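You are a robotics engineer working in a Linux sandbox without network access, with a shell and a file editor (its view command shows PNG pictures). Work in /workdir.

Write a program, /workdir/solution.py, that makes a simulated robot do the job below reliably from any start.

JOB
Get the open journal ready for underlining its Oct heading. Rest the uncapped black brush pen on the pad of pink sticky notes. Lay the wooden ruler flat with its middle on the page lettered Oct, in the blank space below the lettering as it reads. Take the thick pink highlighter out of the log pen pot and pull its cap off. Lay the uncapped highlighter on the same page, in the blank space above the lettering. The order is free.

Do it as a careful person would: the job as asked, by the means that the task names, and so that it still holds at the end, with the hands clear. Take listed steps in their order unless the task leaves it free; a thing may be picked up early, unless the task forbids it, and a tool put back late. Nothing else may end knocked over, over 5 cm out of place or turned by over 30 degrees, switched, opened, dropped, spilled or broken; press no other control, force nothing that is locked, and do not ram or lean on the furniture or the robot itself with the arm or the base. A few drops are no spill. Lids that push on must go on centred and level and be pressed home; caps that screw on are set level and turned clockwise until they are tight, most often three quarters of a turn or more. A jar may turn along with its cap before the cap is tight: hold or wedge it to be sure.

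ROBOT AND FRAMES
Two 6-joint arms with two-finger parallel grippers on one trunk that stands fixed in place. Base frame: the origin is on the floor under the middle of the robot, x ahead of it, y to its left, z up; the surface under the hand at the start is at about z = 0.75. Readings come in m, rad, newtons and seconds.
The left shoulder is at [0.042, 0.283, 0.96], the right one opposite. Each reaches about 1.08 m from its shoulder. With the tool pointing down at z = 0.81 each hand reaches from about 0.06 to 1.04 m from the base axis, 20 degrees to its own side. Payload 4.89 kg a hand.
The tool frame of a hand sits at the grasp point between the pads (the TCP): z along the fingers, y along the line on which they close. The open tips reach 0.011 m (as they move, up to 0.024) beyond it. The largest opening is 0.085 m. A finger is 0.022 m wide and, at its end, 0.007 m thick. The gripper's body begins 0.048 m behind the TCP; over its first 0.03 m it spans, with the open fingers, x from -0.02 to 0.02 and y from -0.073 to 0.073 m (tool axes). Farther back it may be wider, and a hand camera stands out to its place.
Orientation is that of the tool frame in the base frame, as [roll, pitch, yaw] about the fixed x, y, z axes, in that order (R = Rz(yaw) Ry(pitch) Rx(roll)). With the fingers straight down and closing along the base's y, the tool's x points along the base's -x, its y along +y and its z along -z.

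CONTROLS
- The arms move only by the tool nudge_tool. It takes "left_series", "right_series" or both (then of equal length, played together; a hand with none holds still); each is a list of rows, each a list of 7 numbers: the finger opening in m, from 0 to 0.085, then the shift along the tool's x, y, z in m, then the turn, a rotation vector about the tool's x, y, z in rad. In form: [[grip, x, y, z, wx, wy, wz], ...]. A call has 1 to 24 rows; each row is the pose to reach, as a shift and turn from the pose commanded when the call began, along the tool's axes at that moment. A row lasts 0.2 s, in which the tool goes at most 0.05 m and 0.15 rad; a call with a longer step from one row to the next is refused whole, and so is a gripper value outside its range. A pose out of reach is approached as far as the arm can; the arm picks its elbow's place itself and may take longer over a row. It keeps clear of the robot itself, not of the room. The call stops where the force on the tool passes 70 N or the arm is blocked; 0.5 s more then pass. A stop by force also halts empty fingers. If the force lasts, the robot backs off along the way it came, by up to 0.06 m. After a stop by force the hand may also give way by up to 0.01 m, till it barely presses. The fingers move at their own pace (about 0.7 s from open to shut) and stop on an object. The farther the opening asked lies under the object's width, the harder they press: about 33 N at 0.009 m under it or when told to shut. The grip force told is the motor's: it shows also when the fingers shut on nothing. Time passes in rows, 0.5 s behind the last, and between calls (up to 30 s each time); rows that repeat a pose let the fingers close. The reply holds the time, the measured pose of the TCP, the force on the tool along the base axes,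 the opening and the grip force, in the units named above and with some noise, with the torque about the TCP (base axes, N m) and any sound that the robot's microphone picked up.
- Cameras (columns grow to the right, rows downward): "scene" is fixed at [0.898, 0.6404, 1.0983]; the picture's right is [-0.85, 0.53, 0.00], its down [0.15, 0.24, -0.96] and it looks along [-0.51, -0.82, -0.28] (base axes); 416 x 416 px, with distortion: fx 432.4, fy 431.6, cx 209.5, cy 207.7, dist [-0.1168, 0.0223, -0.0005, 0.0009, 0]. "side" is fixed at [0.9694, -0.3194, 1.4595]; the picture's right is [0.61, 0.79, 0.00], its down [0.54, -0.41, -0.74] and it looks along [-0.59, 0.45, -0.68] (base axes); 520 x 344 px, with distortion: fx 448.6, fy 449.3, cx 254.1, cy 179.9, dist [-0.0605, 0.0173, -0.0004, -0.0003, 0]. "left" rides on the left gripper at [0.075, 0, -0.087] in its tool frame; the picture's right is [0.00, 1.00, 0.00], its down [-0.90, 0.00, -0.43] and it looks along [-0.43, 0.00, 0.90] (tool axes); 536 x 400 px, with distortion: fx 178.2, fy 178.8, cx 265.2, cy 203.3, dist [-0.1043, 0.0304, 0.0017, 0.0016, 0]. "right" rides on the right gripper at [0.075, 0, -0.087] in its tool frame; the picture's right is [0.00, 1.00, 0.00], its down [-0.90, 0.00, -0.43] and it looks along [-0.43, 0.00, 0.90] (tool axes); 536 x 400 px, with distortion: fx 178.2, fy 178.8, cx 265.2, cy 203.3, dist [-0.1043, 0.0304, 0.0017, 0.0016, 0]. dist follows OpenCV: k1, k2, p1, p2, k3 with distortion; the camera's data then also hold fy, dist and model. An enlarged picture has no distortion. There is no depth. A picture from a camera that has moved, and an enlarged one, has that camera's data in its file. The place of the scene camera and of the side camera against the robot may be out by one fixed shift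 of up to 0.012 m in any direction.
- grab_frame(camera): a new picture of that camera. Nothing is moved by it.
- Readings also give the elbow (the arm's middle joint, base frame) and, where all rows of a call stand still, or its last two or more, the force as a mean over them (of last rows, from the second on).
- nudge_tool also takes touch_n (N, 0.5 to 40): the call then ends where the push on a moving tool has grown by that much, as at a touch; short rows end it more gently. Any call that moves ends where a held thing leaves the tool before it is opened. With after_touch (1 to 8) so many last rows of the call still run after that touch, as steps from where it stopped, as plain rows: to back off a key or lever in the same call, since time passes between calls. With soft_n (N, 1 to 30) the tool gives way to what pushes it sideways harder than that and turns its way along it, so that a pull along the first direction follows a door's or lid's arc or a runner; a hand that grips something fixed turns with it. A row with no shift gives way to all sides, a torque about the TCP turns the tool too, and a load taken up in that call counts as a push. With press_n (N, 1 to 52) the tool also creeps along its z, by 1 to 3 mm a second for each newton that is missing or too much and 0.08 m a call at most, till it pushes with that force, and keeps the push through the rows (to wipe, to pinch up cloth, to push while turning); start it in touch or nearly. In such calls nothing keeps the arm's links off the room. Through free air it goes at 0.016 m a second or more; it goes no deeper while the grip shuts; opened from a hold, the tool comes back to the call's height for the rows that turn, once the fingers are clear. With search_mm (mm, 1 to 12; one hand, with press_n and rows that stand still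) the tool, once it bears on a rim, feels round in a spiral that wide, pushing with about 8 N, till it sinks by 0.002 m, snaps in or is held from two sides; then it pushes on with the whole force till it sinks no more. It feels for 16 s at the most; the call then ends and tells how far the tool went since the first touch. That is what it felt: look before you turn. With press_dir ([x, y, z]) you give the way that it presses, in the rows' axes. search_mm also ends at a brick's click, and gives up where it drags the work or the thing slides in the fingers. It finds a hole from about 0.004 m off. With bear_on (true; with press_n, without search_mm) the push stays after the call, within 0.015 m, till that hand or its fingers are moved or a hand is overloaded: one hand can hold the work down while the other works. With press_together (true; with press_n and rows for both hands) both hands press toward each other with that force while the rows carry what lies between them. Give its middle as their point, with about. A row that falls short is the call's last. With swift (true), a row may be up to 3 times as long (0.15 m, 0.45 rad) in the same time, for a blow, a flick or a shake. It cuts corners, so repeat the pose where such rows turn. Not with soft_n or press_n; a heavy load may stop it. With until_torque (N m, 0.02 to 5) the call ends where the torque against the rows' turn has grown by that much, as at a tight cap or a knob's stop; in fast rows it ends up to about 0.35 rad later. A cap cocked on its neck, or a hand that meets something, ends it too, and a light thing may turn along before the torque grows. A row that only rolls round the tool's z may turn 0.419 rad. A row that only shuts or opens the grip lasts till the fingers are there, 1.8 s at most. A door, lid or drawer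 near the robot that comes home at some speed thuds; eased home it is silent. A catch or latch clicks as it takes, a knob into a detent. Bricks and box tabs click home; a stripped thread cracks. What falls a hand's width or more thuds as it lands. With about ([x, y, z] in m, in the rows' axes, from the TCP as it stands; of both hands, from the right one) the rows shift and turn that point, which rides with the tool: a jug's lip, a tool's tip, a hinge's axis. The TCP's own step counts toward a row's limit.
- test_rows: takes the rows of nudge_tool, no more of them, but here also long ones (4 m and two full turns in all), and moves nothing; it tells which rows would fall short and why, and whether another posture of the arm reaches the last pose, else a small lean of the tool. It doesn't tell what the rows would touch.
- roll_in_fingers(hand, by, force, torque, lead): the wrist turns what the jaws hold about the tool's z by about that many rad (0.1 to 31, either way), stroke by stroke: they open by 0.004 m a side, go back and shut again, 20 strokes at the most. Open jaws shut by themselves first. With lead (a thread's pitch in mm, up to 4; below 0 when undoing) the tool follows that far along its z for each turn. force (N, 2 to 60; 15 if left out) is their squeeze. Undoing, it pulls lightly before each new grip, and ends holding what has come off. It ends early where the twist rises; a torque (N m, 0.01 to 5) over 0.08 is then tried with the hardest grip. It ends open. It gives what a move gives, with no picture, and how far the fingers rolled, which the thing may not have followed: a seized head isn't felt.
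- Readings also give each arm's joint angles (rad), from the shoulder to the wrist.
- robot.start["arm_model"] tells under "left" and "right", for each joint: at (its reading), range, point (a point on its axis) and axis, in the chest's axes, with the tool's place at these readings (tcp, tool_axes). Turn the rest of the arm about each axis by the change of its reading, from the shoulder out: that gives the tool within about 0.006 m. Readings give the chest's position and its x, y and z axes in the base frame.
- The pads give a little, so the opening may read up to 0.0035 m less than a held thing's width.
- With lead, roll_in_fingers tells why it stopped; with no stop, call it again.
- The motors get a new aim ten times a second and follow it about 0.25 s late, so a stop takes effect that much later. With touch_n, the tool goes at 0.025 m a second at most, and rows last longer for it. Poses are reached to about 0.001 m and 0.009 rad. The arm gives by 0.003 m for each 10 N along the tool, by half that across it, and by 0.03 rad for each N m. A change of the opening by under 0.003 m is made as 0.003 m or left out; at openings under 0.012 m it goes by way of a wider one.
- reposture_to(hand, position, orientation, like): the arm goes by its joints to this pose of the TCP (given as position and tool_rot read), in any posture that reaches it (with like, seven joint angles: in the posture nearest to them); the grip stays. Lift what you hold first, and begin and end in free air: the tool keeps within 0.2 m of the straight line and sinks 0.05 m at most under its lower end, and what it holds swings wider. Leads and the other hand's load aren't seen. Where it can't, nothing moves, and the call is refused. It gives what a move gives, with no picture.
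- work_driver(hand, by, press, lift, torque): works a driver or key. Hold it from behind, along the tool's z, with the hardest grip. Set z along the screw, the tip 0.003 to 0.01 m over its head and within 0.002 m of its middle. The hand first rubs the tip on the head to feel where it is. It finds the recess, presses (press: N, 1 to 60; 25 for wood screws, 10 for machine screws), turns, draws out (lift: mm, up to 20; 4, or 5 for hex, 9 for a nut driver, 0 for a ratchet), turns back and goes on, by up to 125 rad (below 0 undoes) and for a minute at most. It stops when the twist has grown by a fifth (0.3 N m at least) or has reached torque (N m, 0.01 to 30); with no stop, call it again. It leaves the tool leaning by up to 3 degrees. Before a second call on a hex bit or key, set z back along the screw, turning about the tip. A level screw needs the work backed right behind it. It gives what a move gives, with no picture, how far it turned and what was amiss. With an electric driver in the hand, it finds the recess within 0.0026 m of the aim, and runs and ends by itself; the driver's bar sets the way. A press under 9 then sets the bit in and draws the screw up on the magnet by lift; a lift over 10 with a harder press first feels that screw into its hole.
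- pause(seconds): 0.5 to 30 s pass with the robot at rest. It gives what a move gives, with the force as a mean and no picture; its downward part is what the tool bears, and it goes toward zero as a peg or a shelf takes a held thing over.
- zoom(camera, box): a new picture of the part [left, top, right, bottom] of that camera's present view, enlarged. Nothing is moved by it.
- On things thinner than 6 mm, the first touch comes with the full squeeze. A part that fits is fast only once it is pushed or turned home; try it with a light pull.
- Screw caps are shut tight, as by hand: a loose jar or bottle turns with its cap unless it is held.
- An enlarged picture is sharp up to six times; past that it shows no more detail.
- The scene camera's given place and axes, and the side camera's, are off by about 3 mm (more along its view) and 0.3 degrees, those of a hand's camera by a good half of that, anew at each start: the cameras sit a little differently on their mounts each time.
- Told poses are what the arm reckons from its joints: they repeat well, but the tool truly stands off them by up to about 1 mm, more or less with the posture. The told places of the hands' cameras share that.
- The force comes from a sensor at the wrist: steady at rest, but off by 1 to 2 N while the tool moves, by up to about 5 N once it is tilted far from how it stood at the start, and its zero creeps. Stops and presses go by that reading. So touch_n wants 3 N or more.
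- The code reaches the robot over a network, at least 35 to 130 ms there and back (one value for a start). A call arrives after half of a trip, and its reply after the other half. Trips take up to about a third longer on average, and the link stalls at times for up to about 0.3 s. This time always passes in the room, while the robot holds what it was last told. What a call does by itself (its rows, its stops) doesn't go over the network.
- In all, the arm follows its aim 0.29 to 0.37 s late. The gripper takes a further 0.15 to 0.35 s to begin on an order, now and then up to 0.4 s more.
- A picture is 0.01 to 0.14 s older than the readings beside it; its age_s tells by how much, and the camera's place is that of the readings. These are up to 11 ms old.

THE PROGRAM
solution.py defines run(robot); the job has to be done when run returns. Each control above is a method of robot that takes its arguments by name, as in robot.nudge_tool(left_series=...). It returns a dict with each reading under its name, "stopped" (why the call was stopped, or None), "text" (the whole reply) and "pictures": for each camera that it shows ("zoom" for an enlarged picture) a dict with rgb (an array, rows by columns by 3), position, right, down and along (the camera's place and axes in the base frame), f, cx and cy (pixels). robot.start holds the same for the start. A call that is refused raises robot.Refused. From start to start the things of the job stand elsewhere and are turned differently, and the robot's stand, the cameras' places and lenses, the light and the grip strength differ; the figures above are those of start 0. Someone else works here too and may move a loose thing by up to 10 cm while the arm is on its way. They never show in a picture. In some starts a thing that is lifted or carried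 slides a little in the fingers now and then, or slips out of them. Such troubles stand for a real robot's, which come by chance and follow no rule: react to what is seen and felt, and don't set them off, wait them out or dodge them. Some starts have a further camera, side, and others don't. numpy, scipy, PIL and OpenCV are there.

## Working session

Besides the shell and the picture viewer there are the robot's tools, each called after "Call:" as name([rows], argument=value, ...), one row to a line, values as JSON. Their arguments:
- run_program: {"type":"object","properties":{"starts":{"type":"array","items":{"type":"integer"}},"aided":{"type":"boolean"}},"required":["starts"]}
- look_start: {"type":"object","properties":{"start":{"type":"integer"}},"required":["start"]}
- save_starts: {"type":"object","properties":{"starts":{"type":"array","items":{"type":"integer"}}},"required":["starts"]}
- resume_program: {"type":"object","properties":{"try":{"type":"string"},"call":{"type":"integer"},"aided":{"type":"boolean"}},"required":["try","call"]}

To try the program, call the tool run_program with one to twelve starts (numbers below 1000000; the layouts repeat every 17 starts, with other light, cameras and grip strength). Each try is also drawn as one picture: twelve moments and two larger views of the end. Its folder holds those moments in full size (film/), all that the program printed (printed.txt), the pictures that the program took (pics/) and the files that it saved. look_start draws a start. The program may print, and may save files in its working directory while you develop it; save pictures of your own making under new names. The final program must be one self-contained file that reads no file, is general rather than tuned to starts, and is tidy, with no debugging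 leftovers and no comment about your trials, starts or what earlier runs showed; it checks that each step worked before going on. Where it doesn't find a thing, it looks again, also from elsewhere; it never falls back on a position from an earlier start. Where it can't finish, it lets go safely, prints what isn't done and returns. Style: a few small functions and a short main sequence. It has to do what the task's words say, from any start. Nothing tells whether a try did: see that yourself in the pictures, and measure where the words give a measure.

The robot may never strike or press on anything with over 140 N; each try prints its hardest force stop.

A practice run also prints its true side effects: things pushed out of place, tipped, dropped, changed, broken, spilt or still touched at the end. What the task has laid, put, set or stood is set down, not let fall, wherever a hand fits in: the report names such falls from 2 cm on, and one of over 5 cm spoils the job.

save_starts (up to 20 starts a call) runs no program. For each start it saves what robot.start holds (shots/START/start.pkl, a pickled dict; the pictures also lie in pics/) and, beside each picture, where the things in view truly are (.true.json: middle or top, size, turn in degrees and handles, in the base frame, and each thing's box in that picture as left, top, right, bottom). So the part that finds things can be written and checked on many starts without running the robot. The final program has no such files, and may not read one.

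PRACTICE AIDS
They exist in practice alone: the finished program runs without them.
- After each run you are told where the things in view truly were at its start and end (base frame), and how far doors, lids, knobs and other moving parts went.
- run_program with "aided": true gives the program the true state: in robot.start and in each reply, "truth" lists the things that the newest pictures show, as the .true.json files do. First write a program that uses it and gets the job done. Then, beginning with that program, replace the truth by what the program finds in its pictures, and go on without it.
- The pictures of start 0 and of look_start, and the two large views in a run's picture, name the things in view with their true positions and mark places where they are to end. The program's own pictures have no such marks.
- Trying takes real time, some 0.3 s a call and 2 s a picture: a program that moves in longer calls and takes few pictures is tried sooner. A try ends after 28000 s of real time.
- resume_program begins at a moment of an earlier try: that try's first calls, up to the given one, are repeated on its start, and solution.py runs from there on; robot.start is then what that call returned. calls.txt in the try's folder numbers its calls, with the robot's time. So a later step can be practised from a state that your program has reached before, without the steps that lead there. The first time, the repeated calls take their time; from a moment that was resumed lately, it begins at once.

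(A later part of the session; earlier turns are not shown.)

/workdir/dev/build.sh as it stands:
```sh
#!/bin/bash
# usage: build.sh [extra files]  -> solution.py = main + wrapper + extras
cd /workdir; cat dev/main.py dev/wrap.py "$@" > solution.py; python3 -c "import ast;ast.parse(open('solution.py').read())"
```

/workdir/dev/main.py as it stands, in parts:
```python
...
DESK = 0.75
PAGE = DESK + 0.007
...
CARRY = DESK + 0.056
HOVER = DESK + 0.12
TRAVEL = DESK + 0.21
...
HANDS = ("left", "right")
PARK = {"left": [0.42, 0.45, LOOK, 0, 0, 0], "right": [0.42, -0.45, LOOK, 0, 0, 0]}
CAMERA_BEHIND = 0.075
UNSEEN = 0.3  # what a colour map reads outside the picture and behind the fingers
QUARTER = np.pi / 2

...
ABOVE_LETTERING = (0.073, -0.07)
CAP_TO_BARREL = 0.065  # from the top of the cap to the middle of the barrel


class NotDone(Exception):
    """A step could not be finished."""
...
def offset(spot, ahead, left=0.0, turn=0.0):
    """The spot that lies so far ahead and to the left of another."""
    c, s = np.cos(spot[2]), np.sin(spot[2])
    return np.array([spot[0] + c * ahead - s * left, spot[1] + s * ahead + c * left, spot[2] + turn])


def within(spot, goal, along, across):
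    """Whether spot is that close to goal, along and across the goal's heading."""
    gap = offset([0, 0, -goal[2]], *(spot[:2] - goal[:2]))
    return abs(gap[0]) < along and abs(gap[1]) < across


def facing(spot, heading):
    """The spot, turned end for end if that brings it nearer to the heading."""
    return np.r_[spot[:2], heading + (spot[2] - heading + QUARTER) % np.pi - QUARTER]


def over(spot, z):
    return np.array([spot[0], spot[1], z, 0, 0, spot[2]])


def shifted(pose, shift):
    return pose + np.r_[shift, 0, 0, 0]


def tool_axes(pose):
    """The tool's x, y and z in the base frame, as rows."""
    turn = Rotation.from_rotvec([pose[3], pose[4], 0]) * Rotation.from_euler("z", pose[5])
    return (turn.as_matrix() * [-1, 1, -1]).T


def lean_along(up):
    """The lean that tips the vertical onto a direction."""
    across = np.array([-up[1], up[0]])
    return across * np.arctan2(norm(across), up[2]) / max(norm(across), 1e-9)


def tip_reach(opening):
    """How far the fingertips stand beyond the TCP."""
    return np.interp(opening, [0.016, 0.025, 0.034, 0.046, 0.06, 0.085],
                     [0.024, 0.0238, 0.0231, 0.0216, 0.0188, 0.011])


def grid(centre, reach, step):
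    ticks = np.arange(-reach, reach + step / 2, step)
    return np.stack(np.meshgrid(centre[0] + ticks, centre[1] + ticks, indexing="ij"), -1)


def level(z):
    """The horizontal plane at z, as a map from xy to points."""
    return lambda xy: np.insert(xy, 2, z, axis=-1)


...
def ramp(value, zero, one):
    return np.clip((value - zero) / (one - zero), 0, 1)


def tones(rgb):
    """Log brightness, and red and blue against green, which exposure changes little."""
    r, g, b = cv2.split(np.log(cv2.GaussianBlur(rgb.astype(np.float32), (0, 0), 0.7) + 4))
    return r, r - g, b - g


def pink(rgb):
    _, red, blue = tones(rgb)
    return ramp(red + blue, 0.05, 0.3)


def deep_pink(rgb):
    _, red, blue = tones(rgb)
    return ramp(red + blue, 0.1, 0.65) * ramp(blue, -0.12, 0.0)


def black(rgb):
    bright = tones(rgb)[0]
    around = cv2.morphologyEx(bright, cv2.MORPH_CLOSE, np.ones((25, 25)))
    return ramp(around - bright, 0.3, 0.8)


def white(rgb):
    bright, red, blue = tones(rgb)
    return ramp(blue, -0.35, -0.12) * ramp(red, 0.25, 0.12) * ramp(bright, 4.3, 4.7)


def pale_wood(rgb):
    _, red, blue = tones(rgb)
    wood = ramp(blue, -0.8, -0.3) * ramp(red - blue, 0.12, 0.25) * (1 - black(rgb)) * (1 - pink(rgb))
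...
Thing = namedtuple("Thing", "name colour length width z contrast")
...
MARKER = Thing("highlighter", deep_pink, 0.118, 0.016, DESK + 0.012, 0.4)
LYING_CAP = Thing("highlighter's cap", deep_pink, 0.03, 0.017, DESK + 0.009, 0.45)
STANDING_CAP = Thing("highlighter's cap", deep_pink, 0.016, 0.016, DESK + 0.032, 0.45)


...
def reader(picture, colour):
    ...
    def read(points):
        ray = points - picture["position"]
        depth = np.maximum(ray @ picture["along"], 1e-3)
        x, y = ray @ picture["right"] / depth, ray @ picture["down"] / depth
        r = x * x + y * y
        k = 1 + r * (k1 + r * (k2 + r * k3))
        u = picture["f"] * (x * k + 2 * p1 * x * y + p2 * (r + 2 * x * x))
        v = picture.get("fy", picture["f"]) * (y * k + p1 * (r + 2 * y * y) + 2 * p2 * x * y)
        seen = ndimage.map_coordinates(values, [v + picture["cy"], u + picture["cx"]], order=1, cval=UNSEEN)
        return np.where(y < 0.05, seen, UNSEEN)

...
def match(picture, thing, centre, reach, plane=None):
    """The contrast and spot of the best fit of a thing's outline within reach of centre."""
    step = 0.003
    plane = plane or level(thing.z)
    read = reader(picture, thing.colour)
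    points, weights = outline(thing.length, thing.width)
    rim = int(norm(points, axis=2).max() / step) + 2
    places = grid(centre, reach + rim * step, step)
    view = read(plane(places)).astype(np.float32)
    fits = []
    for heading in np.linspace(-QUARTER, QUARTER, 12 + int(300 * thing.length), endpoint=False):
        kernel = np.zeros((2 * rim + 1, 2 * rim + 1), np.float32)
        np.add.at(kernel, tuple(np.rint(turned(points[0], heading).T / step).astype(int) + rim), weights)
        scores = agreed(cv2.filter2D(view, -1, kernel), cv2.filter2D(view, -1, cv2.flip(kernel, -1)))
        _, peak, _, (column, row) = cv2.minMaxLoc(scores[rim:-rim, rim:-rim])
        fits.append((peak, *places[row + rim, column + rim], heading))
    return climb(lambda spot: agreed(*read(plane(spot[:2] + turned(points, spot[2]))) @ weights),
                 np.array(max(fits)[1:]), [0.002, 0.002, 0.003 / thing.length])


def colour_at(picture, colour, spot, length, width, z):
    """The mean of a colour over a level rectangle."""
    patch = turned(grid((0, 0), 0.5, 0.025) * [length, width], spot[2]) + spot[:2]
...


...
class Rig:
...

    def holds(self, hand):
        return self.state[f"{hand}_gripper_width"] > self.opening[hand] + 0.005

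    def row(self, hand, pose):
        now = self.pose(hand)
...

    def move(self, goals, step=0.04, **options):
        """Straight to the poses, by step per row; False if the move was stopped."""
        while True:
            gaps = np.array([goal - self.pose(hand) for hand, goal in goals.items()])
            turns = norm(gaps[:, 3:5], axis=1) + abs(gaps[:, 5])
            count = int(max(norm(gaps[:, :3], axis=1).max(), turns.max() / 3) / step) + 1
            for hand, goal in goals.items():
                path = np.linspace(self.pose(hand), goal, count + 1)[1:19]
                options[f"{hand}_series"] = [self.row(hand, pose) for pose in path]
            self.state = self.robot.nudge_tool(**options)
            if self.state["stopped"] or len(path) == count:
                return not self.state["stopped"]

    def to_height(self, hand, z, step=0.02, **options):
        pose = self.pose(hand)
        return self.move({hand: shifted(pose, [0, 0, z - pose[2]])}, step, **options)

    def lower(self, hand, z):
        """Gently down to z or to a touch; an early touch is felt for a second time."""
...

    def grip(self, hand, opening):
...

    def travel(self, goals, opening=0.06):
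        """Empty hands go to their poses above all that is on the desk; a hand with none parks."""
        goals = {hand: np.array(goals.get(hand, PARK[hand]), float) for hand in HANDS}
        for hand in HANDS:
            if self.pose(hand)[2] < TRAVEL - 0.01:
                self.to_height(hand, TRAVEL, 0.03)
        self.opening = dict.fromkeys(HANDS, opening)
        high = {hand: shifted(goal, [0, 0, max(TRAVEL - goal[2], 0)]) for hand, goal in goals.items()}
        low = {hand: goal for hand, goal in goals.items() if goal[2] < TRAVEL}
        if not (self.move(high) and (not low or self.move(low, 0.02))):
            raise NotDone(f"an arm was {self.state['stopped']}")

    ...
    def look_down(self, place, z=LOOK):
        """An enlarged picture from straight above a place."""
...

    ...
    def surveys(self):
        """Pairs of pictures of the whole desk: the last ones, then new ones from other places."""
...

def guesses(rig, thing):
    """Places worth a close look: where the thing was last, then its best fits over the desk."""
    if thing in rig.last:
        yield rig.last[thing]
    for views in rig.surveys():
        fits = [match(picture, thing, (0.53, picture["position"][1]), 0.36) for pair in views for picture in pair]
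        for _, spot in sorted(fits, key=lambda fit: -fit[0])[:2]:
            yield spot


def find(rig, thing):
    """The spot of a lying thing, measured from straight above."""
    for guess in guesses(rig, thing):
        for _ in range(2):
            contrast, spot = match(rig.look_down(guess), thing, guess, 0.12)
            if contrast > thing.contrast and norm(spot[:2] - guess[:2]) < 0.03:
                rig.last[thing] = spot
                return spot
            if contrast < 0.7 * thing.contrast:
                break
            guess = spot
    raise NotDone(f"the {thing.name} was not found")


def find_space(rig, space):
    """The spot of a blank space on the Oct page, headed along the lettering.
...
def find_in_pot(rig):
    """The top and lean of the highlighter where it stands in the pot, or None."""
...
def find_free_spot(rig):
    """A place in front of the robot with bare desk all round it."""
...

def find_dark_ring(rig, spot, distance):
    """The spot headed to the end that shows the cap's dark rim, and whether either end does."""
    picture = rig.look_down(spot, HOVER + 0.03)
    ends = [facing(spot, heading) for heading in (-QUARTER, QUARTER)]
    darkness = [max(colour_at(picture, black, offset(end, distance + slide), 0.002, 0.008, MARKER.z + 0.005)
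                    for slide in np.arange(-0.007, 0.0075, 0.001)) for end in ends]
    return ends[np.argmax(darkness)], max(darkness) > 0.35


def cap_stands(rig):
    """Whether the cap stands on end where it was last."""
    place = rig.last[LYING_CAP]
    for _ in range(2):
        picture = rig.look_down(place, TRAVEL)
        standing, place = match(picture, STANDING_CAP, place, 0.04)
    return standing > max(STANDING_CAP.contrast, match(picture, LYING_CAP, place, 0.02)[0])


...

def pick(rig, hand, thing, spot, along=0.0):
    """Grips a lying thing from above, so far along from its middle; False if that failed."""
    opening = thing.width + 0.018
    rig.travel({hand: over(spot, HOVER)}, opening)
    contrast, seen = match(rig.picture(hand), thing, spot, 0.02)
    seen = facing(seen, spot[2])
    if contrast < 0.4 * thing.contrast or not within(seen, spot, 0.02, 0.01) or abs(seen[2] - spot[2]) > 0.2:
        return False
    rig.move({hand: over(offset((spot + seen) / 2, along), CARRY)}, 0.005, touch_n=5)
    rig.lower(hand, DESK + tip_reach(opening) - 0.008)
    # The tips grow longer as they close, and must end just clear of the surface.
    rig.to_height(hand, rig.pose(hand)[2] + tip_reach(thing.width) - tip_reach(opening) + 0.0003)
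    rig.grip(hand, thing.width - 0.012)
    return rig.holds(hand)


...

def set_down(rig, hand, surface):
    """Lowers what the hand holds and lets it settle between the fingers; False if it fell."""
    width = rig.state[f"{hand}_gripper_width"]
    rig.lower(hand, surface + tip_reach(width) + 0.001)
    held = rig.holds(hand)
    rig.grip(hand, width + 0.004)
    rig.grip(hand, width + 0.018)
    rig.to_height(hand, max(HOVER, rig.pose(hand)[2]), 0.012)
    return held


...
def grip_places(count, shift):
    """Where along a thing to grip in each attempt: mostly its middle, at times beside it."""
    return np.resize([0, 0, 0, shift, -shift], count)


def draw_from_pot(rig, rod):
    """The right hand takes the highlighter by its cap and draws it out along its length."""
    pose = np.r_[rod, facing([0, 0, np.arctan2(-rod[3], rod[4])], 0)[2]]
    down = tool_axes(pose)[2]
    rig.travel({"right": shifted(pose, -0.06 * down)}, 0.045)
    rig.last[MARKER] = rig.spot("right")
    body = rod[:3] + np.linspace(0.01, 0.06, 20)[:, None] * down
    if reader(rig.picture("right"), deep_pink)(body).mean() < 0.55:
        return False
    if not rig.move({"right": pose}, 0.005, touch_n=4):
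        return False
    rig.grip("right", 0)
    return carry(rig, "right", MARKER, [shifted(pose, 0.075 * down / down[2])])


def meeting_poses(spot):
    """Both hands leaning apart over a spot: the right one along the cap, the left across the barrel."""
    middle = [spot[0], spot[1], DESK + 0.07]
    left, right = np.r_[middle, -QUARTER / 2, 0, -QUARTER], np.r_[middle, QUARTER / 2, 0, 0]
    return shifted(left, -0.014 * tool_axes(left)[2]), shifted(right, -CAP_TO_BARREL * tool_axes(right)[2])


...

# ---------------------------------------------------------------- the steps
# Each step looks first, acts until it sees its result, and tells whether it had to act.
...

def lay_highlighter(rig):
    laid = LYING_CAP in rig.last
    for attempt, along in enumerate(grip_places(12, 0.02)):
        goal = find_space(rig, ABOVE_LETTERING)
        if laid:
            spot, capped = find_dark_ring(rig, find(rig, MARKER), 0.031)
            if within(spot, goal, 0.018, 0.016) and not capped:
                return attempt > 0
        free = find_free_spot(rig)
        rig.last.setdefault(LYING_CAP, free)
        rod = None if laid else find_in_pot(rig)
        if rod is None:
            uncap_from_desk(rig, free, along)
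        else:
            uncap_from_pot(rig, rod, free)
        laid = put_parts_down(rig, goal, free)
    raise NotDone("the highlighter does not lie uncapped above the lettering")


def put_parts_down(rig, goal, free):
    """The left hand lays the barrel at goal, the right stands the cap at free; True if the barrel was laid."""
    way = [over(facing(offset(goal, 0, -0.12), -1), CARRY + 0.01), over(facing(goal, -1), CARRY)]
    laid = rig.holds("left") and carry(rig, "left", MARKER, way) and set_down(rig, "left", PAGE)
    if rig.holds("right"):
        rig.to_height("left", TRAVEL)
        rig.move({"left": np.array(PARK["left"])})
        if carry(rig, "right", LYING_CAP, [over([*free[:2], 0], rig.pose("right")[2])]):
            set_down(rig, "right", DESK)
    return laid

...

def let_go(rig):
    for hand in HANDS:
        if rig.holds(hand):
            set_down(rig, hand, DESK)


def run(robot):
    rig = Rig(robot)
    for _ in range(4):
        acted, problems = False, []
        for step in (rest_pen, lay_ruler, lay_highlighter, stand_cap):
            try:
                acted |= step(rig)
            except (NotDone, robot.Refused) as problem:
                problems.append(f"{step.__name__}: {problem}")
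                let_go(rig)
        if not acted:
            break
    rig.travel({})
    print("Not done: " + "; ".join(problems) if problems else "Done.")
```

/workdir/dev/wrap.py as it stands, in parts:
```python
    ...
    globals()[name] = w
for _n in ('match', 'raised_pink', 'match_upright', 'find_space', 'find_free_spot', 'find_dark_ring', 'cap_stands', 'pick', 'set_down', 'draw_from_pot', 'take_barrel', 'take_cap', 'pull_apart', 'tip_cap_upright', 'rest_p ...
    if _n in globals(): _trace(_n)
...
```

```bash
cd /workdir/dev; cp main.py main_v1.py; python3 - <<'E'
s=open('main.py').read()
def cut(a,b,new):
    global s
    i=s.index(a); j=s.index(b,i) if b else len(s)
    s=s[:i]+new+s[j:]
def rep(a,b):
    global s
    assert s.count(a)==1,(a,s.count(a))
    s=s.replace(a,b)

cut('def grid(','def level(','''def grid(centre, reach, step):
    """Points around a centre, as far as reach along both axes or along each."""
    ticks = [c + np.arange(-r, r + step / 2, step) for c, r in zip(centre, np.broadcast_to(reach, 2))]
    return np.stack(np.meshgrid(*ticks, indexing="ij"), -1)


''')
cut('def pink(','def white(','''def pink(rgb):
    _, red, blue = tones(rgb)
    return ramp(red + blue, 0.05, 0.3)


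def deep_pink(rgb):
    _, red, blue = tones(rgb)
    return ramp(red + blue, 0.1, 0.65) * ramp(blue, -0.12, 0.0) * ramp(red - blue, -0.08, 0.02)


def any_pink(rgb):
    """Pink on the bare desk, even where the light bleaches it."""
    _, red, blue = tones(rgb)
    return ramp(blue, -0.3, 0.0) * ramp(red - blue, -0.2, -0.08)


def black(rgb):
    bright = tones(rgb)[0]
    around = cv2.morphologyEx(bright, cv2.MORPH_CLOSE, np.ones((25, 25)), borderValue=0)
    return ramp(around - bright, 0.3, 0.8)


''')
cut('LYING_CAP = ','\n\n# -----','''CAP = Thing("highlighter's cap", deep_pink, 0.03, 0.017, DESK + 0.009, 0.45)
CAP_TOP = Thing("top of the cap", any_pink, 0.016, 0.016, DESK + 0.032, 0.45)
''')
s=s.replace('LYING_CAP','CAP').replace('STANDING_CAP','CAP_TOP')
rep('''        return np.where(y < 0.05, seen, UNSEEN)''','''        clear_of_fingers = y < np.where(abs(x) < 0.1, 0.55, 0.05)
        return np.where(clear_of_fingers, seen, UNSEEN)''')
rep('places = grid(centre, reach + rim * step, step)','places = grid(centre, np.add(reach, rim * step), step)')
cut('    def move(','    def to_height(','''    def move(self, goals, step=0.04, **options):
        """Straight to the poses, by step per row; False if the move was stopped or fell short."""
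        while True:
            gaps = np.array([goal - self.pose(hand) for hand, goal in goals.items()])
            turns = norm(gaps[:, 3:5], axis=1) + abs(gaps[:, 5])
            count = int(max(norm(gaps[:, :3], axis=1).max(), turns.max() / 3) / step) + 1
            paths = {hand: np.linspace(self.pose(hand), goal, count + 1)[1:MOST_ROWS + 1]
                     for hand, goal in goals.items()}
            rows = {f"{hand}_series": [self.row(hand, pose) for pose in path] for hand, path in paths.items()}
            self.state = self.robot.nudge_tool(**rows, **options)
            short = max(norm((path[-1] - self.pose(hand))[:3]) for hand, path in paths.items())
            if self.state["stopped"] or short > 0.012:
                return False
            if count <= MOST_ROWS:
                return True

''')
rep('CAMERA_BEHIND = 0.075\n','CAMERA_BEHIND = 0.075\nMOST_ROWS = 20\n')
rep('''raise NotDone(f"an arm was {self.state['stopped']}")''','''raise NotDone("an arm could not get to its place")''')
cut('def guesses(','def find(','''def guesses(rig, thing):
    """Places worth a close look: where the thing was last, then its best fits over the desk."""
    if thing in rig.last:
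        yield rig.last[thing]
    for views in rig.surveys():
        fits = [match(picture, thing, (0.56, picture["position"][1]), (0.29, 0.33))
                for pair in views for picture in pair]
        for contrast, spot in sorted(fits, key=lambda fit: -fit[0]):
            if contrast > 0.6 * thing.contrast:
                yield spot


''')
cut('def pick(','def set_down(','''def pinch(rig, hand, width):
    """Closes the fingers along the surface that they touch; True if they hold something of that width.

    The tips grow longer as they close, so the hand rises a little before it squeezes.
    """
    growth = tip_reach(width) - tip_reach(rig.opening[hand])
    rig.grip(hand, width + 0.004)
    rig.to_height(hand, rig.pose(hand)[2] + growth - 0.0005)
    rig.grip(hand, width - 0.011)
    return abs(rig.width(hand) - width) < 0.005


def pick(rig, hand, thing, spot, along=0.0):
    """Grips a lying thing from above, so far along from its middle; False if it has moved or was missed."""
    opening = thing.width + 0.018
    rig.travel({hand: over(spot, HOVER)}, opening)
    contrast, seen = match(rig.picture(hand), thing, spot, 0.03)
    seen = facing(seen, spot[2])
    if contrast < 0.5 * thing.contrast or not within(seen, spot, 0.02, 0.01) or abs(seen[2] - spot[2]) > 0.2:
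        return False
    if not rig.move({hand: over(offset((spot + seen) / 2, along), CARRY)}, 0.005, touch_n=5):
        return False
    rig.lower(hand, DESK + tip_reach(opening) - 0.008)
    if pinch(rig, hand, thing.width):
        return True
    rig.grip(hand, opening)
    return False


def carry(rig, hand, thing, poses):
    """Takes what the hand holds through the poses; False as soon as it is lost."""
    for pose in poses:
        if not rig.holds(hand):
            break
        arrived = rig.move({hand: pose}, 0.02)
        rig.last[thing] = rig.spot(hand)
        if rig.holds(hand) and not arrived:
            raise NotDone(f"the {thing.name} could not be carried to its place")
    return rig.holds(hand)


''')
rep('''        return self.state[f"{hand}_gripper_width"] > self.opening[hand] + 0.005''','''        return self.width(hand) > self.opening[hand] + 0.005''')
rep('''    def holds(''','''    def width(self, hand):
        return self.state[f"{hand}_gripper_width"]

    def holds(''')
rep('''    width = rig.state[f"{hand}_gripper_width"]''','''    width = rig.width(hand)''')
rep('[0, 0, 0, shift, -shift]','[0, 0, shift, -shift]')
cut('def meeting_poses(','# ---------------------------------------------------------------- the steps','''def take_from_pot(rig, rod, free):
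    """The right hand brings the capped highlighter from the pot to the free spot."""
    return draw_from_pot(rig, rod) and carry(rig, "right", MARKER, [over([*free[:2], 0], TRAVEL - 0.02)])


def take_from_desk(rig, spot, free, along):
    """The left hand brings a fallen highlighter to the free spot, its heading turned to the right."""
    grasp = facing(spot, 0)
    goal = offset(free, 0, turn=np.pi * (np.cos(grasp[2] - spot[2]) < 0))
    return pick(rig, "left", MARKER, grasp, along) and carry(
        rig, "left", MARKER, [over(rig.spot("left"), HOVER), over(goal, HOVER)])


def take_barrel(rig, left):
    """The left hand grips the barrel that sticks out of the right, as it sees it lie."""
    x, y, z = tool_axes(left)
    barrel = MARKER._replace(length=0.124)
    contrast, seen = match(rig.picture("left"), barrel, (0, 0), 0.025,
                           lambda xy: left[:3] + BARREL_DEPTH * z + xy @ [-x, y])
    ahead, aside, turn = offset(facing(seen, 0), barrel.length / 2 - CAP_TO_BARREL)
    if contrast > 0.5 * MARKER.contrast and abs(turn) < 0.6:
        left = left + np.r_[aside * y - ahead * x, 0, 0, turn]
    rig.move({"left": backed(left, 0.04)}, 0.02)
    rig.move({"left": left}, 0.005, touch_n=5)
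    rig.grip("left", 0)


def take_cap(rig, right):
    """The right hand grips the cap that sticks out of the left."""
    rig.move({"right": backed(right, 0.04)}, 0.02)
    rig.move({"right": right}, 0.005, touch_n=5)
    rig.grip("right", 0)


def pull_apart(rig):
    """The right hand pulls along the barrel; True if the cap came off."""
    right, barrel = rig.pose("right"), tool_axes(rig.pose("left"))[0]
    rig.move({"right": shifted(right, -0.078 * barrel * np.sign(barrel @ tool_axes(right)[2]))}, 0.004)
    return all(map(rig.holds, HANDS)) or "pop" in str(rig.state.get("heard"))


def uncap(rig, free):
    """The hands meet in a V over the free spot and pull; True if the cap came off.

    Either hand may bring the highlighter: the right one along the cap, or the left across the barrel.
    """
    middle = [free[0], free[1], DESK + 0.07]
    yaw = rig.pose("left")[5] if rig.holds("left") else -QUARTER
    meeting = {"left": backed(np.r_[middle, -QUARTER / 2, 0, yaw], BARREL_DEPTH),
               "right": backed(np.r_[middle, QUARTER / 2, 0, 0], CAP_TO_BARREL)}
    for _ in range(4):
        bringer, taker, take = ("left", "right", take_cap) if rig.holds("left") else ("right", "left", take_barrel)
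        rig.grip(taker, 0.055)
        rig.move({taker: backed(meeting[taker], 0.09)})
        if not carry(rig, bringer, MARKER, [meeting[bringer]]):
            return False
        take(rig, meeting[taker])
        if all(map(rig.holds, HANDS)) and pull_apart(rig):
            rig.last[CAP] = rig.spot("right")
            return True
    raise NotDone("the highlighter's cap does not come off")


def put_parts_down(rig, goal, free):
    """The left hand lays the barrel at goal, the right stands the cap at free; True if the barrel was laid."""
    goal = facing(goal, rig.pose("left")[5])
    before = np.r_[goal[:2] + (free - goal)[:2] * 0.4, goal[2]]
    laid = carry(rig, "left", MARKER, [over(before, CARRY + 0.01), over(goal, CARRY)]) and set_down(rig, "left", PAGE)
    rig.to_height("left", TRAVEL)
    rig.move({"left": np.array(PARK["left"])})
    if carry(rig, "right", CAP, [over([*free[:2], 0], CARRY)]):
        set_down(rig, "right", DESK)
    return laid


def tip_cap_upright(rig, spot):
    """Takes the lying cap, headed to its open end, with a leaning hand and turns it a quarter onto that end."""
    hand = "left" if spot[1] > 0 else "right"
    yaw = facing(spot, 0)[2]
    lean = QUARTER / 2 - 0.085 * np.cos(yaw - spot[2])  # the hand leans less to its camera's side
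    aside = np.array([np.sin(spot[2]), -np.cos(spot[2])])
    lying = backed(np.r_[spot[:2], DESK + 0.03, lean * aside, yaw], 0.02)
    upright = backed(np.r_[spot[:2], DESK + 0.036, (lean - QUARTER) * aside, yaw], 0.02)
    rig.travel({hand: shifted(lying, [0, 0, 0.06])}, 0.036)
    rig.lower(hand, lying[2] - 0.028)
    rig.to_height(hand, rig.pose(hand)[2] + 0.001)
    rig.grip(hand, 0)
    if carry(rig, hand, CAP, [lying, upright]):
        rig.lower(hand, upright[2] - 0.028)
        rig.grip(hand, 0.022)
    rig.grip(hand, 0.04)


''')
rep('def lean_along(','''def backed(pose, distance):
    """The pose, drawn back along the fingers."""
    return shifted(pose, -distance * tool_axes(pose)[2])


def lean_along(''')
rep('rig.travel({"right": shifted(pose, -0.06 * down)}, 0.045)','rig.travel({"right": backed(pose, 0.06)}, 0.045)')
rep("to the middle of the barrel\n","to the middle of the barrel\nBARREL_DEPTH = 0.014  # from the left hand's TCP to the barrel in its fingers\n")
cut('def lay_highlighter(','def let_go(','''def lay_highlighter(rig):
    fell = False
    for attempt, along in enumerate(grip_places(12, 0.02)):
        goal = find_space(rig, ABOVE_LETTERING)
        uncapped = CAP in rig.last
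        rod = None if uncapped else find_in_pot(rig)
        spot = find(rig, MARKER) if rod is None else None
        if uncapped and within(spot, goal, 0.018, 0.016) and not fell:
            return attempt > 0
        free = find_free_spot(rig)
        if uncapped:
            ready = take_from_desk(rig, spot, free, along)
        elif rod is None:
            ready = take_from_desk(rig, headed_to_rim(rig, spot, 0.031), free, 0) and uncap(rig, free)
        else:
            ready = take_from_pot(rig, rod, free) and uncap(rig, free)
        fell = not (ready and put_parts_down(rig, goal, free))
    raise NotDone("the highlighter does not lie uncapped above the lettering")


def stand_cap(rig):
    for attempt in range(8):
        if CAP not in rig.last or cap_stands(rig):
            return attempt > 0
        tip_cap_upright(rig, headed_to_rim(rig, find(rig, CAP), 0.015))
    raise NotDone("the cap does not stand upright")


''')
cut('def find_dark_ring(','def cap_stands(','''def headed_to_rim(rig, spot, distance):
    """The spot, headed to the end where the cap's dark rim shows at that distance."""
    picture = rig.look_down(spot, HOVER + 0.03)
    return max((spot, offset(spot, 0, turn=np.pi)), key=lambda end: max(
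        colour_at(picture, black, offset(end, distance + slide), 0.002, 0.008, MARKER.z + 0.005)
        for slide in np.linspace(-0.007, 0.007, 15)))


''')
rep("        if not acted:\n","        if not acted and not problems:\n")
open('main.py','w').write(s)
w=open('wrap.py').read().replace("'find_dark_ring'","'headed_to_rim', 'uncap'")
open('wrap.py','w').write(w)
E
python3 -m pyflakes main.py 2>&1 | head; ./build.sh
cat > sumlog.sh <<'E'
#!/bin/bash
# compact view of a run's log
sed -e 's/{.*}//' -e "s/highlighter's //; s/pad of sticky notes/pad/; s/brush //; s/match ( //; s/stopped in row//; s/; the commanded.*now the//" $1/log.txt | sed -E 's/([0-9]\.[0-9]{3})[0-9]/\1/g; s/ +/ /g' | cut -c1-130
E
chmod +x sumlog.sh
```

```text
python3.13: No module named pyflakes
```

Call:
run_program(starts=[1,2,3,11], aided=true)

```text
start 1: the program ran to its end; ended at 506 s after 282 calls; force stops 0; side effects: none; picture: runs/014_start1/film.png
truly, at the start (base frame, m): purple-ink brush pen middle [0.678, -0.008, 0.761], turned -1.0 degrees; sticky notes middle [0.538, -0.153, 0.755], turned -12.0 degrees; ruler middle [0.412, 0.266, 0.751], turned -164.0 degrees; october page foot space top [0.642, 0.08, 0.757], turned -90.0 degrees; pink highlighter middle [0.78, -0.023, 0.818], turned 77.0 degrees; october page heading space top [0.778, 0.08, 0.757], turned -90.0 degrees; macaron sticker middle [0.662, 0.329, 0.759], turned -91.0 degrees; sticker pack end flap middle [0.635, 0.366, 0.759], turned to -0.0 degrees (shut 0.0, open 178.0); coral sunburst sticker middle [0.619, 0.205, 0.766], turned -90.0 degrees; pencil middle [0.66, -0.25, 0.754], turned -12.0 degrees; sticker sheet fold middle [0.641, 0.365, 0.758], turned to 0.9 degrees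 (shut 0.0, open 70.0); gold tassel middle [0.603, 0.345, 0.751], turned -70.0 degrees; sticker book cover middle [0.67, 0.345, 0.757], turned to -0.0 degrees (shut 0.0, open 175.0); cheesecake sticker middle [0.657, 0.368, 0.759], turned -94.0 degrees; sticker sheet fold middle [0.672, 0.363, 0.758], turned to 1.7 degrees (shut 0.0, open 70.0); sticker book middle [0.67, 0.345, 0.753], turned -94.0 degrees
truly, at the end (base frame, m): purple-ink brush pen middle [0.535, -0.145, 0.765], turned 0.0 degrees; sticky notes middle [0.538, -0.153, 0.755], turned -12.0 degrees; ruler middle [0.644, 0.053, 0.759], turned -90.0 degrees; october page foot space top [0.642, 0.08, 0.757], turned -90.0 degrees; pink highlighter middle [0.779, 0.082, 0.765], turned 180.0 degrees; october page heading space top [0.778, 0.08, 0.757], turned -90.0 degrees; washi tape roll middle [0.635, 0.468, 0.757], turned -20.0 degrees; gold tassel middle [0.603, 0.345, 0.751], turned -70.0 degrees; sticker pack end flap middle [0.635, 0.366, 0.759], turned to -0.0 degrees (shut 0.0, open 178.0); cupcake sticker middle [0.658, 0.398, 0.759], turned -94.0 degrees; cheesecake sticker middle [0.657, 0.368, 0.759], turned -94.0 degrees; thermal printer design dial middle [0.729, -0.402, 0.807], turned to -0.0 degrees (shut -45.0, open 45.0); macaron sticker middle [0.662, 0.329, 0.759], turned -91.0 degrees; sticker book cover middle [0.67, 0.345, 0.757], turned to -0.0 degrees (shut 0.0, open 175.0); sticker book middle [0.67, 0.345, 0.753], turned -94.0 degrees; donut sticker middle [0.706, 0.391, 0.758], turned -94.0 degrees
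truly, parts that move: sticker pack end flap turns from 0 (shut) to 178 (open) degrees: -0 at the start, -0 to -0 on the way, -0 at the end; sticker sheet fold turns from 0 (shut) to 70 (open) degrees: 0.9 at the start, 0.9 to 0.9 on the way, 0.9 at the end; sticker book cover turns from 0 (shut) to 175 (open) degrees: -0 at the start, -0 to -0 on the way, -0 at the end; sticker sheet fold turns from 0 (shut) to 70 (open) degrees: 1.7 at the start, 1.7 to 1.7 on the way, 1.7 at the end; tracker page fold turns from 0 (shut) to 60 (open) degrees: -0.6 at the start, -0.6 to -0.6 on the way, -0.6 at the end; tracker page fold turns from 0 (shut) to 60 (open) degrees: 0 at the start, 0 to 0 on the way, 0 at the end; tracker page fold turns from 0 (shut) to 60 (open) degrees: 0.8 at the start, 0.8 to 1.3 on the way, 1.3 at the end; tracker page turns from 0 (shut) to 124 (open) degrees: -0.3 at the start, -34.5 to -0.3 on the way, -21.6 at the end
Not done: lay_highlighter: an arm could not get to its place

start 2: the program ran to its end; ended at 209 s after 117 calls; force stops 0; side effects: highlighter pink/cap tipped; picture: runs/014_start2/film.png
truly, at the start (base frame, m): purple-ink brush pen middle [0.628, -0.008, 0.761], turned -1.0 degrees; sticky notes middle [0.441, -0.129, 0.755], turned -113.0 degrees; ruler middle [0.342, 0.201, 0.751], turned -85.0 degrees; october page foot space top [0.592, 0.08, 0.757], turned -90.0 degrees; pink highlighter middle [0.73, -0.023, 0.818], turned 77.0 degrees; october page heading space top [0.728, 0.08, 0.757], turned -90.0 degrees; pink highlighter cap middle [0.725, -0.015, 0.866], turned 77.0 degrees; pencil middle [0.61, -0.25, 0.754], turned -12.0 degrees; purple pen cap middle [0.601, -0.162, 0.755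], turned 32.0 degrees; thermal printer design dial middle [0.679, -0.402, 0.807], turned to -0.0 degrees (shut -45.0, open 45.0); print key middle [0.677, -0.43, 0.802], slid to -0.0 (shut 0.0, open 0.002); log pen pot middle [0.748, -0.052, 0.782], turned -90.0 degrees; thermal printer lid middle [0.749, -0.43, 0.805], turned to -0.0 degrees (shut 0.0, open 105.0); thermal printer middle [0.692, -0.43, 0.778], turned -90.0 degrees; striped planet sticker middle [0.571, 0.179, 0.766], turned -90.0 degrees; gold tassel middle [0.553, 0.345, 0.751], turned -70.0 degrees
truly, at the end (base frame, m): purple-ink brush pen middle [0.442, -0.13, 0.765], turned 4.0 degrees; sticky notes middle [0.441, -0.129, 0.755], turned -113.0 degrees; ruler middle [0.593, 0.055, 0.759], turned -90.0 degrees; october page foot space top [0.592, 0.08, 0.757], turned -90.0 degrees; pink highlighter middle [0.729, 0.084, 0.765], turned -180.0 degrees; october page heading space top [0.728, 0.08, 0.757], turned -90.0 degrees; washi tape roll middle [0.585, 0.468, 0.757], turned -20.0 degrees; sticker pack end flap middle [0.585, 0.366, 0.759], turned to -0.0 degrees (shut 0.0, open 178.0); gold tassel middle [0.553, 0.345, 0.751], turned -70.0 degrees; sticker sheet fold middle [0.591, 0.365, 0.758], turned to 0.9 degrees (shut 0.0, open 70.0); cupcake sticker middle [0.608, 0.398, 0.759], turned -94.0 degrees; thermal printer design dial middle [0.679, -0.402, 0.807], turned to -0.0 degrees (shut -45.0, open 45.0); cheesecake sticker middle [0.607, 0.368, 0.759], turned -94.0 degrees; sticker sheet fold middle [0.622, 0.363, 0.758], turned to 1.7 degrees (shut 0.0, open 70.0); macaron sticker middle [0.612, 0.329, 0.759], turned -91.0 degrees; sticker book cover middle [0.62, 0.345, 0.757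], turned to -0.0 degrees (shut 0.0, open 175.0)
truly, parts that move: thermal printer design dial turns from -45 (shut) to 45 (open) degrees: -0 at the start, -0 to -0 on the way, -0 at the end; print key slides from 0 (shut) to 2 (open) mm: -0 at the start, -0 to -0 on the way, -0 at the end; thermal printer lid turns from 0 (shut) to 105 (open) degrees: -0 at the start, -0 to -0 on the way, -0 at the end; tracker page fold turns from 0 (shut) to 60 (open) degrees: -0.6 at the start, -0.6 to -0.6 on the way, -0.6 at the end; tracker page fold turns from 0 (shut) to 60 (open) degrees: 0 at the start, 0 to 0 on the way, 0 at the end; tracker page fold turns from 0 (shut) to 60 (open) degrees: 0.8 at the start, 0.8 to 0.8 on the way, 0.8 at the end; tracker page turns from 0 (shut) to 124 (open) degrees: -0.3 at the start, -27.8 to -0.3 on the way, -24.6 at the end; journal cover turns from 179 (shut) to 0 (open) degrees: -0 at the start, -0 to -0 on the way, -0 at the end
Done.

start 3: the program ran to its end; ended at 218 s after 122 calls; force stops 0; side effects: none; picture: runs/014_start3/film.png
truly, at the start (base frame, m): purple-ink brush pen middle [0.628, -0.008, 0.761], turned -1.0 degrees; sticky notes middle [0.331, -0.365, 0.755], turned -14.0 degrees; ruler middle [0.367, 0.351, 0.751], turned 119.0 degrees; october page foot space top [0.592, 0.08, 0.757], turned -90.0 degrees; pink highlighter middle [0.73, -0.022, 0.818], turned 77.0 degrees; october page heading space top [0.728, 0.08, 0.757], turned -90.0 degrees; striped planet sticker middle [0.571, 0.179, 0.766], turned -90.0 degrees; tracker page fold middle [0.656, 0.231, 0.763], turned to 0.8 degrees (shut 0.0, open 60.0); tracker page fold middle [0.656, 0.191, 0.766], turned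 to -0.6 degrees (shut 0.0, open 60.0); tracker page fold middle [0.656, 0.272, 0.759], turned to 0.9 degrees (shut 0.0, open 60.0); earth sticker middle [0.675, 0.246, 0.762], turned -90.0 degrees; purple pen cap middle [0.601, -0.162, 0.755], turned 32.0 degrees; tracker page fold middle [0.656, 0.167, 0.764], turned to 0.0 degrees (shut 0.0, open 60.0); macaron sticker middle [0.612, 0.329, 0.759], turned -91.0 degrees; pencil middle [0.61, -0.25, 0.754], turned -12.0 degrees; journal cover middle [0.655, 0.223, 0.753], turned to -0.0 degrees (shut 179.0, open 0.0)
truly, at the end (base frame, m): purple-ink brush pen middle [0.33, -0.361, 0.765], turned -1.0 degrees; sticky notes middle [0.331, -0.365, 0.755], turned -14.0 degrees; ruler middle [0.589, 0.056, 0.759], turned 90.0 degrees; october page foot space top [0.592, 0.08, 0.757], turned -90.0 degrees; pink highlighter middle [0.728, 0.083, 0.765], turned -180.0 degrees; october page heading space top [0.728, 0.08, 0.757], turned -90.0 degrees; washi tape roll middle [0.585, 0.468, 0.757], turned -20.0 degrees; sticker pack end flap middle [0.585, 0.366, 0.759], turned to -0.0 degrees (shut 0.0, open 178.0); gold tassel middle [0.553, 0.345, 0.751], turned -70.0 degrees; sticker sheet fold middle [0.591, 0.365, 0.758], turned to 0.9 degrees (shut 0.0, open 70.0); cupcake sticker middle [0.608, 0.398, 0.759], turned -94.0 degrees; cheesecake sticker middle [0.607, 0.368, 0.759], turned -94.0 degrees; thermal printer design dial middle [0.679, -0.402, 0.807], turned to -0.0 degrees (shut -45.0, open 45.0); orange star sticker middle [0.611, 0.528, 0.75], turned -97.0 degrees; sticker sheet fold middle [0.622, 0.363, 0.758], turned to 1.7 degrees (shut 0.0, open 70.0); macaron sticker middle [0.612, 0.329, 0.759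], turned -91.0 degrees
truly, parts that move: tracker page fold turns from 0 (shut) to 60 (open) degrees: 0.8 at the start, 0.8 to 0.8 on the way, 0.8 at the end; tracker page fold turns from 0 (shut) to 60 (open) degrees: -0.6 at the start, -0.6 to -0.6 on the way, -0.6 at the end; tracker page fold turns from 0 (shut) to 60 (open) degrees: 0.9 at the start, 0.9 to 0.9 on the way, 0.9 at the end; tracker page fold turns from 0 (shut) to 60 (open) degrees: 0 at the start, 0 to 0 on the way, 0 at the end; journal cover turns from 179 (shut) to 0 (open) degrees: -0 at the start, -0 to -0 on the way, -0 at the end; tracker page turns from 0 (shut) to 124 (open) degrees: -0.3 at the start, -28.4 to -0.3 on the way, -24.7 at the end; thermal printer design dial turns from -45 (shut) to 45 (open) degrees: -0 at the start, -0 to -0 on the way, -0 at the end; sticker pack end flap turns from 0 (shut) to 178 (open) degrees: -0 at the start, -0 to -0 on the way, -0 at the end
Done.

start 11: the program ran to its end; ended at 586 s after 406 calls; force stops 1, the hardest at 82 N; side effects: none; picture: runs/014_start11/film.png
truly, at the start (base frame, m): purple-ink brush pen middle [0.628, -0.008, 0.761], turned -1.0 degrees; sticky notes middle [0.325, -0.313, 0.755], turned -78.0 degrees; ruler middle [0.375, 0.098, 0.751], turned 128.0 degrees; october page foot space top [0.592, 0.08, 0.757], turned -90.0 degrees; pink highlighter middle [0.73, -0.023, 0.818], turned 77.0 degrees; october page heading space top [0.728, 0.08, 0.757], turned -90.0 degrees; thermal printer design dial middle [0.679, -0.402, 0.807], turned to -0.0 degrees (shut -45.0, open 45.0); print key middle [0.677, -0.43, 0.802], slid to -0.0 (shut 0.0, open 0.002); tracker page fold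 middle [0.656, 0.231, 0.763], turned to 0.8 degrees (shut 0.0, open 60.0); tracker page fold middle [0.656, 0.272, 0.759], turned to 0.9 degrees (shut 0.0, open 60.0); striped planet sticker middle [0.571, 0.179, 0.766], turned -90.0 degrees; macaron sticker middle [0.612, 0.329, 0.759], turned -91.0 degrees; earth sticker middle [0.675, 0.246, 0.762], turned -90.0 degrees; tracker page fold middle [0.656, 0.191, 0.766], turned to -0.6 degrees (shut 0.0, open 60.0); sticker book cover middle [0.62, 0.345, 0.757], turned to -0.0 degrees (shut 0.0, open 175.0); journal cover middle [0.655, 0.223, 0.753], turned to -0.0 degrees (shut 179.0, open 0.0)
truly, at the end (base frame, m): purple-ink brush pen middle [0.32, -0.316, 0.765], turned 10.0 degrees; sticky notes middle [0.317, -0.314, 0.755], turned -78.0 degrees; ruler middle [0.592, 0.055, 0.759], turned 90.0 degrees; october page foot space top [0.592, 0.08, 0.757], turned -90.0 degrees; pink highlighter middle [0.728, 0.082, 0.765], turned 180.0 degrees; october page heading space top [0.728, 0.08, 0.757], turned -90.0 degrees; washi tape roll middle [0.585, 0.468, 0.757], turned -20.0 degrees; sticker pack end flap middle [0.585, 0.366, 0.759], turned to -0.0 degrees (shut 0.0, open 178.0); gold tassel middle [0.553, 0.345, 0.751], turned -70.0 degrees; sticker sheet fold middle [0.591, 0.365, 0.758], turned to 0.9 degrees (shut 0.0, open 70.0); cupcake sticker middle [0.608, 0.398, 0.759], turned -94.0 degrees; print key middle [0.677, -0.43, 0.802], slid to -0.0 (shut 0.0, open 0.002); thermal printer design dial middle [0.679, -0.402, 0.807], turned to -0.0 degrees (shut -45.0, open 45.0); cheesecake sticker middle [0.607, 0.368, 0.759], turned -94.0 degrees; orange star sticker middle [0.611, 0.527, 0.75], turned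 -97.0 degrees; sticker sheet fold middle [0.622, 0.363, 0.758], turned to 1.7 degrees (shut 0.0, open 70.0)
truly, parts that move: thermal printer design dial turns from -45 (shut) to 45 (open) degrees: -0 at the start, -0 to -0 on the way, -0 at the end; print key slides from 0 (shut) to 2 (open) mm: -0 at the start, -0 to -0 on the way, -0 at the end; tracker page fold turns from 0 (shut) to 60 (open) degrees: 0.8 at the start, 0.8 to 0.9 on the way, 0.9 at the end; tracker page fold turns from 0 (shut) to 60 (open) degrees: 0.9 at the start, 0.9 to 0.9 on the way, 0.9 at the end; tracker page fold turns from 0 (shut) to 60 (open) degrees: -0.6 at the start, -0.6 to -0.6 on the way, -0.6 at the end; sticker book cover turns from 0 (shut) to 175 (open) degrees: -0 at the start, -0 to -0 on the way, -0 at the end; journal cover turns from 179 (shut) to 0 (open) degrees: -0 at the start, -0 to -0 on the way, -0 at the end; tracker page fold turns from 0 (shut) to 60 (open) degrees: 0 at the start, 0 to 0 on the way, 0 at the end
Done.
```

```bash
cd /workdir; echo ---1; dev/sumlog.sh runs/014_start1 | grep -v "journal\|find_space\|0.560" | head -50; echo ---2; dev/sumlog.sh runs/014_start2 | grep -A22 "find_free" | head -24; grep -E "set_down|pull" runs/014_start2/log.txt | tail -3| sed -E "s/\{.*('cap': \([^)]*\)).*/\1/"
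```

```text
---1
 10.7 #008 pad [ 0.541 -0.149 1.364] 0.120) -> (0.972 [ 0.535 -0.150 1.360]) 
 15.2 #010 pen [ 0.679 -0.012 -1.588] 0.120) -> (0.394 [ 0.677 0.032 -1.473]) 
 19.2 #012 pen [ 0.677 0.032 -1.473] 0.120) -> (0.521 [ 0.680 -0.012 -1.589]) 
 23.0 #014 pen [ 0.675 -0.010 -1.585 ] 0.120) -> (0.495 [ 0.675 -0.010 -1.578]) 
 30.8 #016 ruler [0.400 0.261 0.287 ] 0.120) -> (0.438 [0.412 0.265 0.277]) 
 37.5 #019 pen [ 0.675 -0.010 1.562] 0.030) -> (0.375 [0.676 0.017 1.447]) 
 37.5 #019 pick ( right pen [ 0.675 -0.010 1.562] 0.000) -> False 
 42.7 #022 pad [ 0.535 -0.150 1.360] 0.120) -> (0.964 [ 0.535 -0.150 1.361]) 
 44.7 #024 pen [ 0.675 -0.010 -1.578] 0.120) -> (0.493 [ 0.675 -0.010 -1.583]) 
 50.2 #027 pen [ 0.675 -0.010 1.558 ] 0.030) -> (0.386 [0.676 0.016 1.453]) 
 50.2 #027 pick ( right pen [ 0.675 -0.010 1.558 ] 0.000) -> False 
 55.3 #030 pad [ 0.535 -0.150 1.361] 0.120) -> (0.959 [ 0.535 -0.150 -0.209]) 
 57.2 #032 pen [ 0.675 -0.010 -1.583] 0.120) -> (0.493 [ 0.675 -0.010 -1.584]) 
 62.8 #035 pen [ 0.675 -0.010 1.557] 0.030) -> (0.375 [0.676 0.017 1.448]) 
 62.8 #035 pick ( right pen [ 0.675 -0.010 1.557] 0.050) -> False 
 67.6 #038 pad [ 0.535 -0.150 -0.209] 0.120) -> (0.963 [ 0.535 -0.150 -0.208]) 
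 69.8 #040 pen [ 0.675 -0.010 -1.584] 0.120) -> (0.478 [ 0.675 -0.010 -1.578]) 
 75.4 #043 pen [ 0.675 -0.010 1.562] 0.030) -> (0.364 [0.676 0.021 1.451]) 
 75.4 #043 pick ( right pen [ 0.675 -0.010 1.562] -0.050) -> False 
 80.4 #046 pad [ 0.535 -0.150 -0.208] 0.120) -> (0.964 [ 0.535 -0.15 1.361]) 
 82.4 #048 pen [ 0.675 -0.010 -1.578] 0.120) -> (0.523 [ 0.675 -0.010 -1.588]) 
 87.9 #051 pen [ 0.675 -0.010 1.552] 0.030) -> (0.372 [0.676 0.017 1.457 ]) 
 87.9 #051 pick ( right pen [ 0.675 -0.010 1.552] 0.000) -> False 
 93.0 #054 pad [ 0.535 -0.15 1.361] 0.120) -> (0.962 [ 0.535 -0.150 1.360]) 
 94.9 #056 pen [ 0.675 -0.010 -1.588] 0.120) -> (0.499 [ 0.675 -0.011 -1.586]) 
 100.2 #059 pen [ 0.675 -0.011 1.554] 0.030) -> (0.392 [0.676 0.020 1.446]) 
 100.2 #059 pick ( right pen [ 0.675 -0.011 1.554] 0.000) -> False 
 105.1 #062 pad [ 0.535 -0.150 1.360] 0.120) -> (0.966 [ 0.535 -0.150 -0.207]) 
 107.9 #064 pen [ 0.675 -0.011 -1.586] 0.120) -> (0.352 [ 0.679 0.009 -1.491]) 
 112.5 #066 pen [ 0.679 0.009 -1.491] 0.120) -> (0.520 [ 0.680 -0.013 -1.577 ]) 
 118.9 #069 pen [ 0.680 -0.013 1.564] 0.030) -> (0.361 [ 0.677 -0.012 -1.581]) 
 132.3 #075 grip right 0.009 41.9 [0.679, 0.036, 0.781] [0.3, 0.3, 2.7]
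 132.3 #075 pick ( right pen [ 0.680 -0.013 1.564] 0.050) -> True 
 137.1 #078 carry ( right pen) -> True 
 144.4 #082 set_down ( right 0.760) -> True 
 149.2 #085 pad [ 0.535 -0.150 -0.207] 0.120) -> (0.933 [ 0.535 -0.150 1.362]) 
 150.6 #087 pen [ 0.534 -0.1 1.567] 0.120) -> (0.410 [ 0.537 -0.139 -1.492]) 
 152.6 #089 pen [ 0.537 -0.139 -1.492] 0.120) -> (0.418 [ 0.537 -0.138 -1.499]) 
 152.6 #089 rest_pen () -> True 
 166.2 #095 ruler [0.412 0.265 0.277] 0.120) -> (0.462 [0.412 0.265 0.277 ]) 
 170.1 #098 ruler [0.412 0.265 0.277 ] 0.030) -> (0.331 [0.409 0.263 0.276]) 
 182.4 #104 pick ( left ruler [0.412 0.265 0.277 ] 0.000) -> False 
 192.1 #109 ruler [0.412 0.265 0.277 ] 0.120) -> (0.472 [0.441 0.284 0.281]) 
 193.6 #111 ruler [0.441 0.284 0.281] 0.120) -> (0.492 [0.442 0.284 0.275]) 
 198.3 #114 ruler [0.442 0.284 0.275] 0.030) -> (0.463 [0.443 0.285 0.280]) 
 209.2 #119 grip left 0.034 38.4 [0.443, 0.285, 0.773] [0.3, -0.4, 1.1]
 209.2 #119 pick ( left ruler [0.442 0.284 0.275] 0.000) -> True 
 210.5 #120 STOP 2 (left hand): the held thing left the tool [0.442, 0.285, 0.805] [0.42, -0.449, 1.069]
 210.5 #120 carry ( left ruler) -> False 
 218.9 #125 ruler [0.442 0.285 0.282] 0.120) -> (0.498 [0.443 0.284 0.274 ]) 
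---2
 118.1 #066 find_free_spot () -> [ 0.393 0.132 -1.570] 
 127.7 #071 grip right 0.017 32.9 [0.724, -0.016, 0.880] [-0.5, -0.6, 0.6]
 129.2 #072 carry ( right highlighter) -> True 
 129.2 #072 draw_from_pot ( [ 0.724 -0.017 0.881 -0.225 -0.076]) -> True 
 135.5 #074 carry ( right highlighter) -> True 
 144.9 #077 carry ( right highlighter) -> True 
 144.9 #078 highlighter (0 0) 0.025 ) -> (0.463 [ 0.004 -0.005 0.059]) 
 150.4 #081 grip left 0.016 33.0 [0.386, 0.140, 0.830] [-1.0, -0.4, -2.7]
 150.4 #081 take_barrel ( [ 0.393 0.141 0.829 -0.785 0. -1.570]) -> None 
 155.1 #082 HEARD pop
 155.1 #082 pull_apart () -> True 
 155.1 #082 uncap ( [ 0.393 0.132 -1.570]) -> True 
 161.0 #084 carry ( left highlighter) -> True 
 168.3 #088 set_down ( left 0.757) -> True 
 176.6 #091 STOP 14 (right hand): the held thing left the tool; the commanded pose is now th [0.417, 0.447, 1.070] [0.394, 0.127, 
 176.6 #091 carry ( right cap) -> False 
 182.2 #094 journal [ 0.655 0.153 -1.569] 0.120) -> (0.770 [ 0.655 0.153 -1.57 ]) 
 182.2 #094 find_space ( (0.073 -0.070)) -> [ 0.729 0.083 -1.57 ] 
 184.8 #096 highlighter [ 0.728 0.083 -1.570] 0.120) -> (0.726 [ 0.729 0.084 -1.568]) 
 184.8 #096 lay_highlighter () -> True 
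 188.3 #098 top of the cap [0.394 0.127 0.001] 0.040) -> (0.774 [ 0.380 0.090 -0.986]) 
 189.3 #100 top of the cap [ 0.380 0.090 -0.986] 0.040) -> (0.774 [ 0.383 0.075 -1.247]) 
 189.3 #100 cap [ 0.383 0.075 -1.247] 0.020) -> (0.304 [ 0.380 0.080 -1.255]) 
  99.4 #054   set_down ( left 0.758) -> True 'cap': ([0.725, -0.015, 0.866], 77.0, 10)
 155.1 #082    pull_apart () -> True 'cap': ([0.393, 0.042, 0.912], 141.0, 45)
 168.3 #088   set_down ( left 0.757) -> True 'cap': ([0.393, 0.042, 0.912], 141.0, 45)
```

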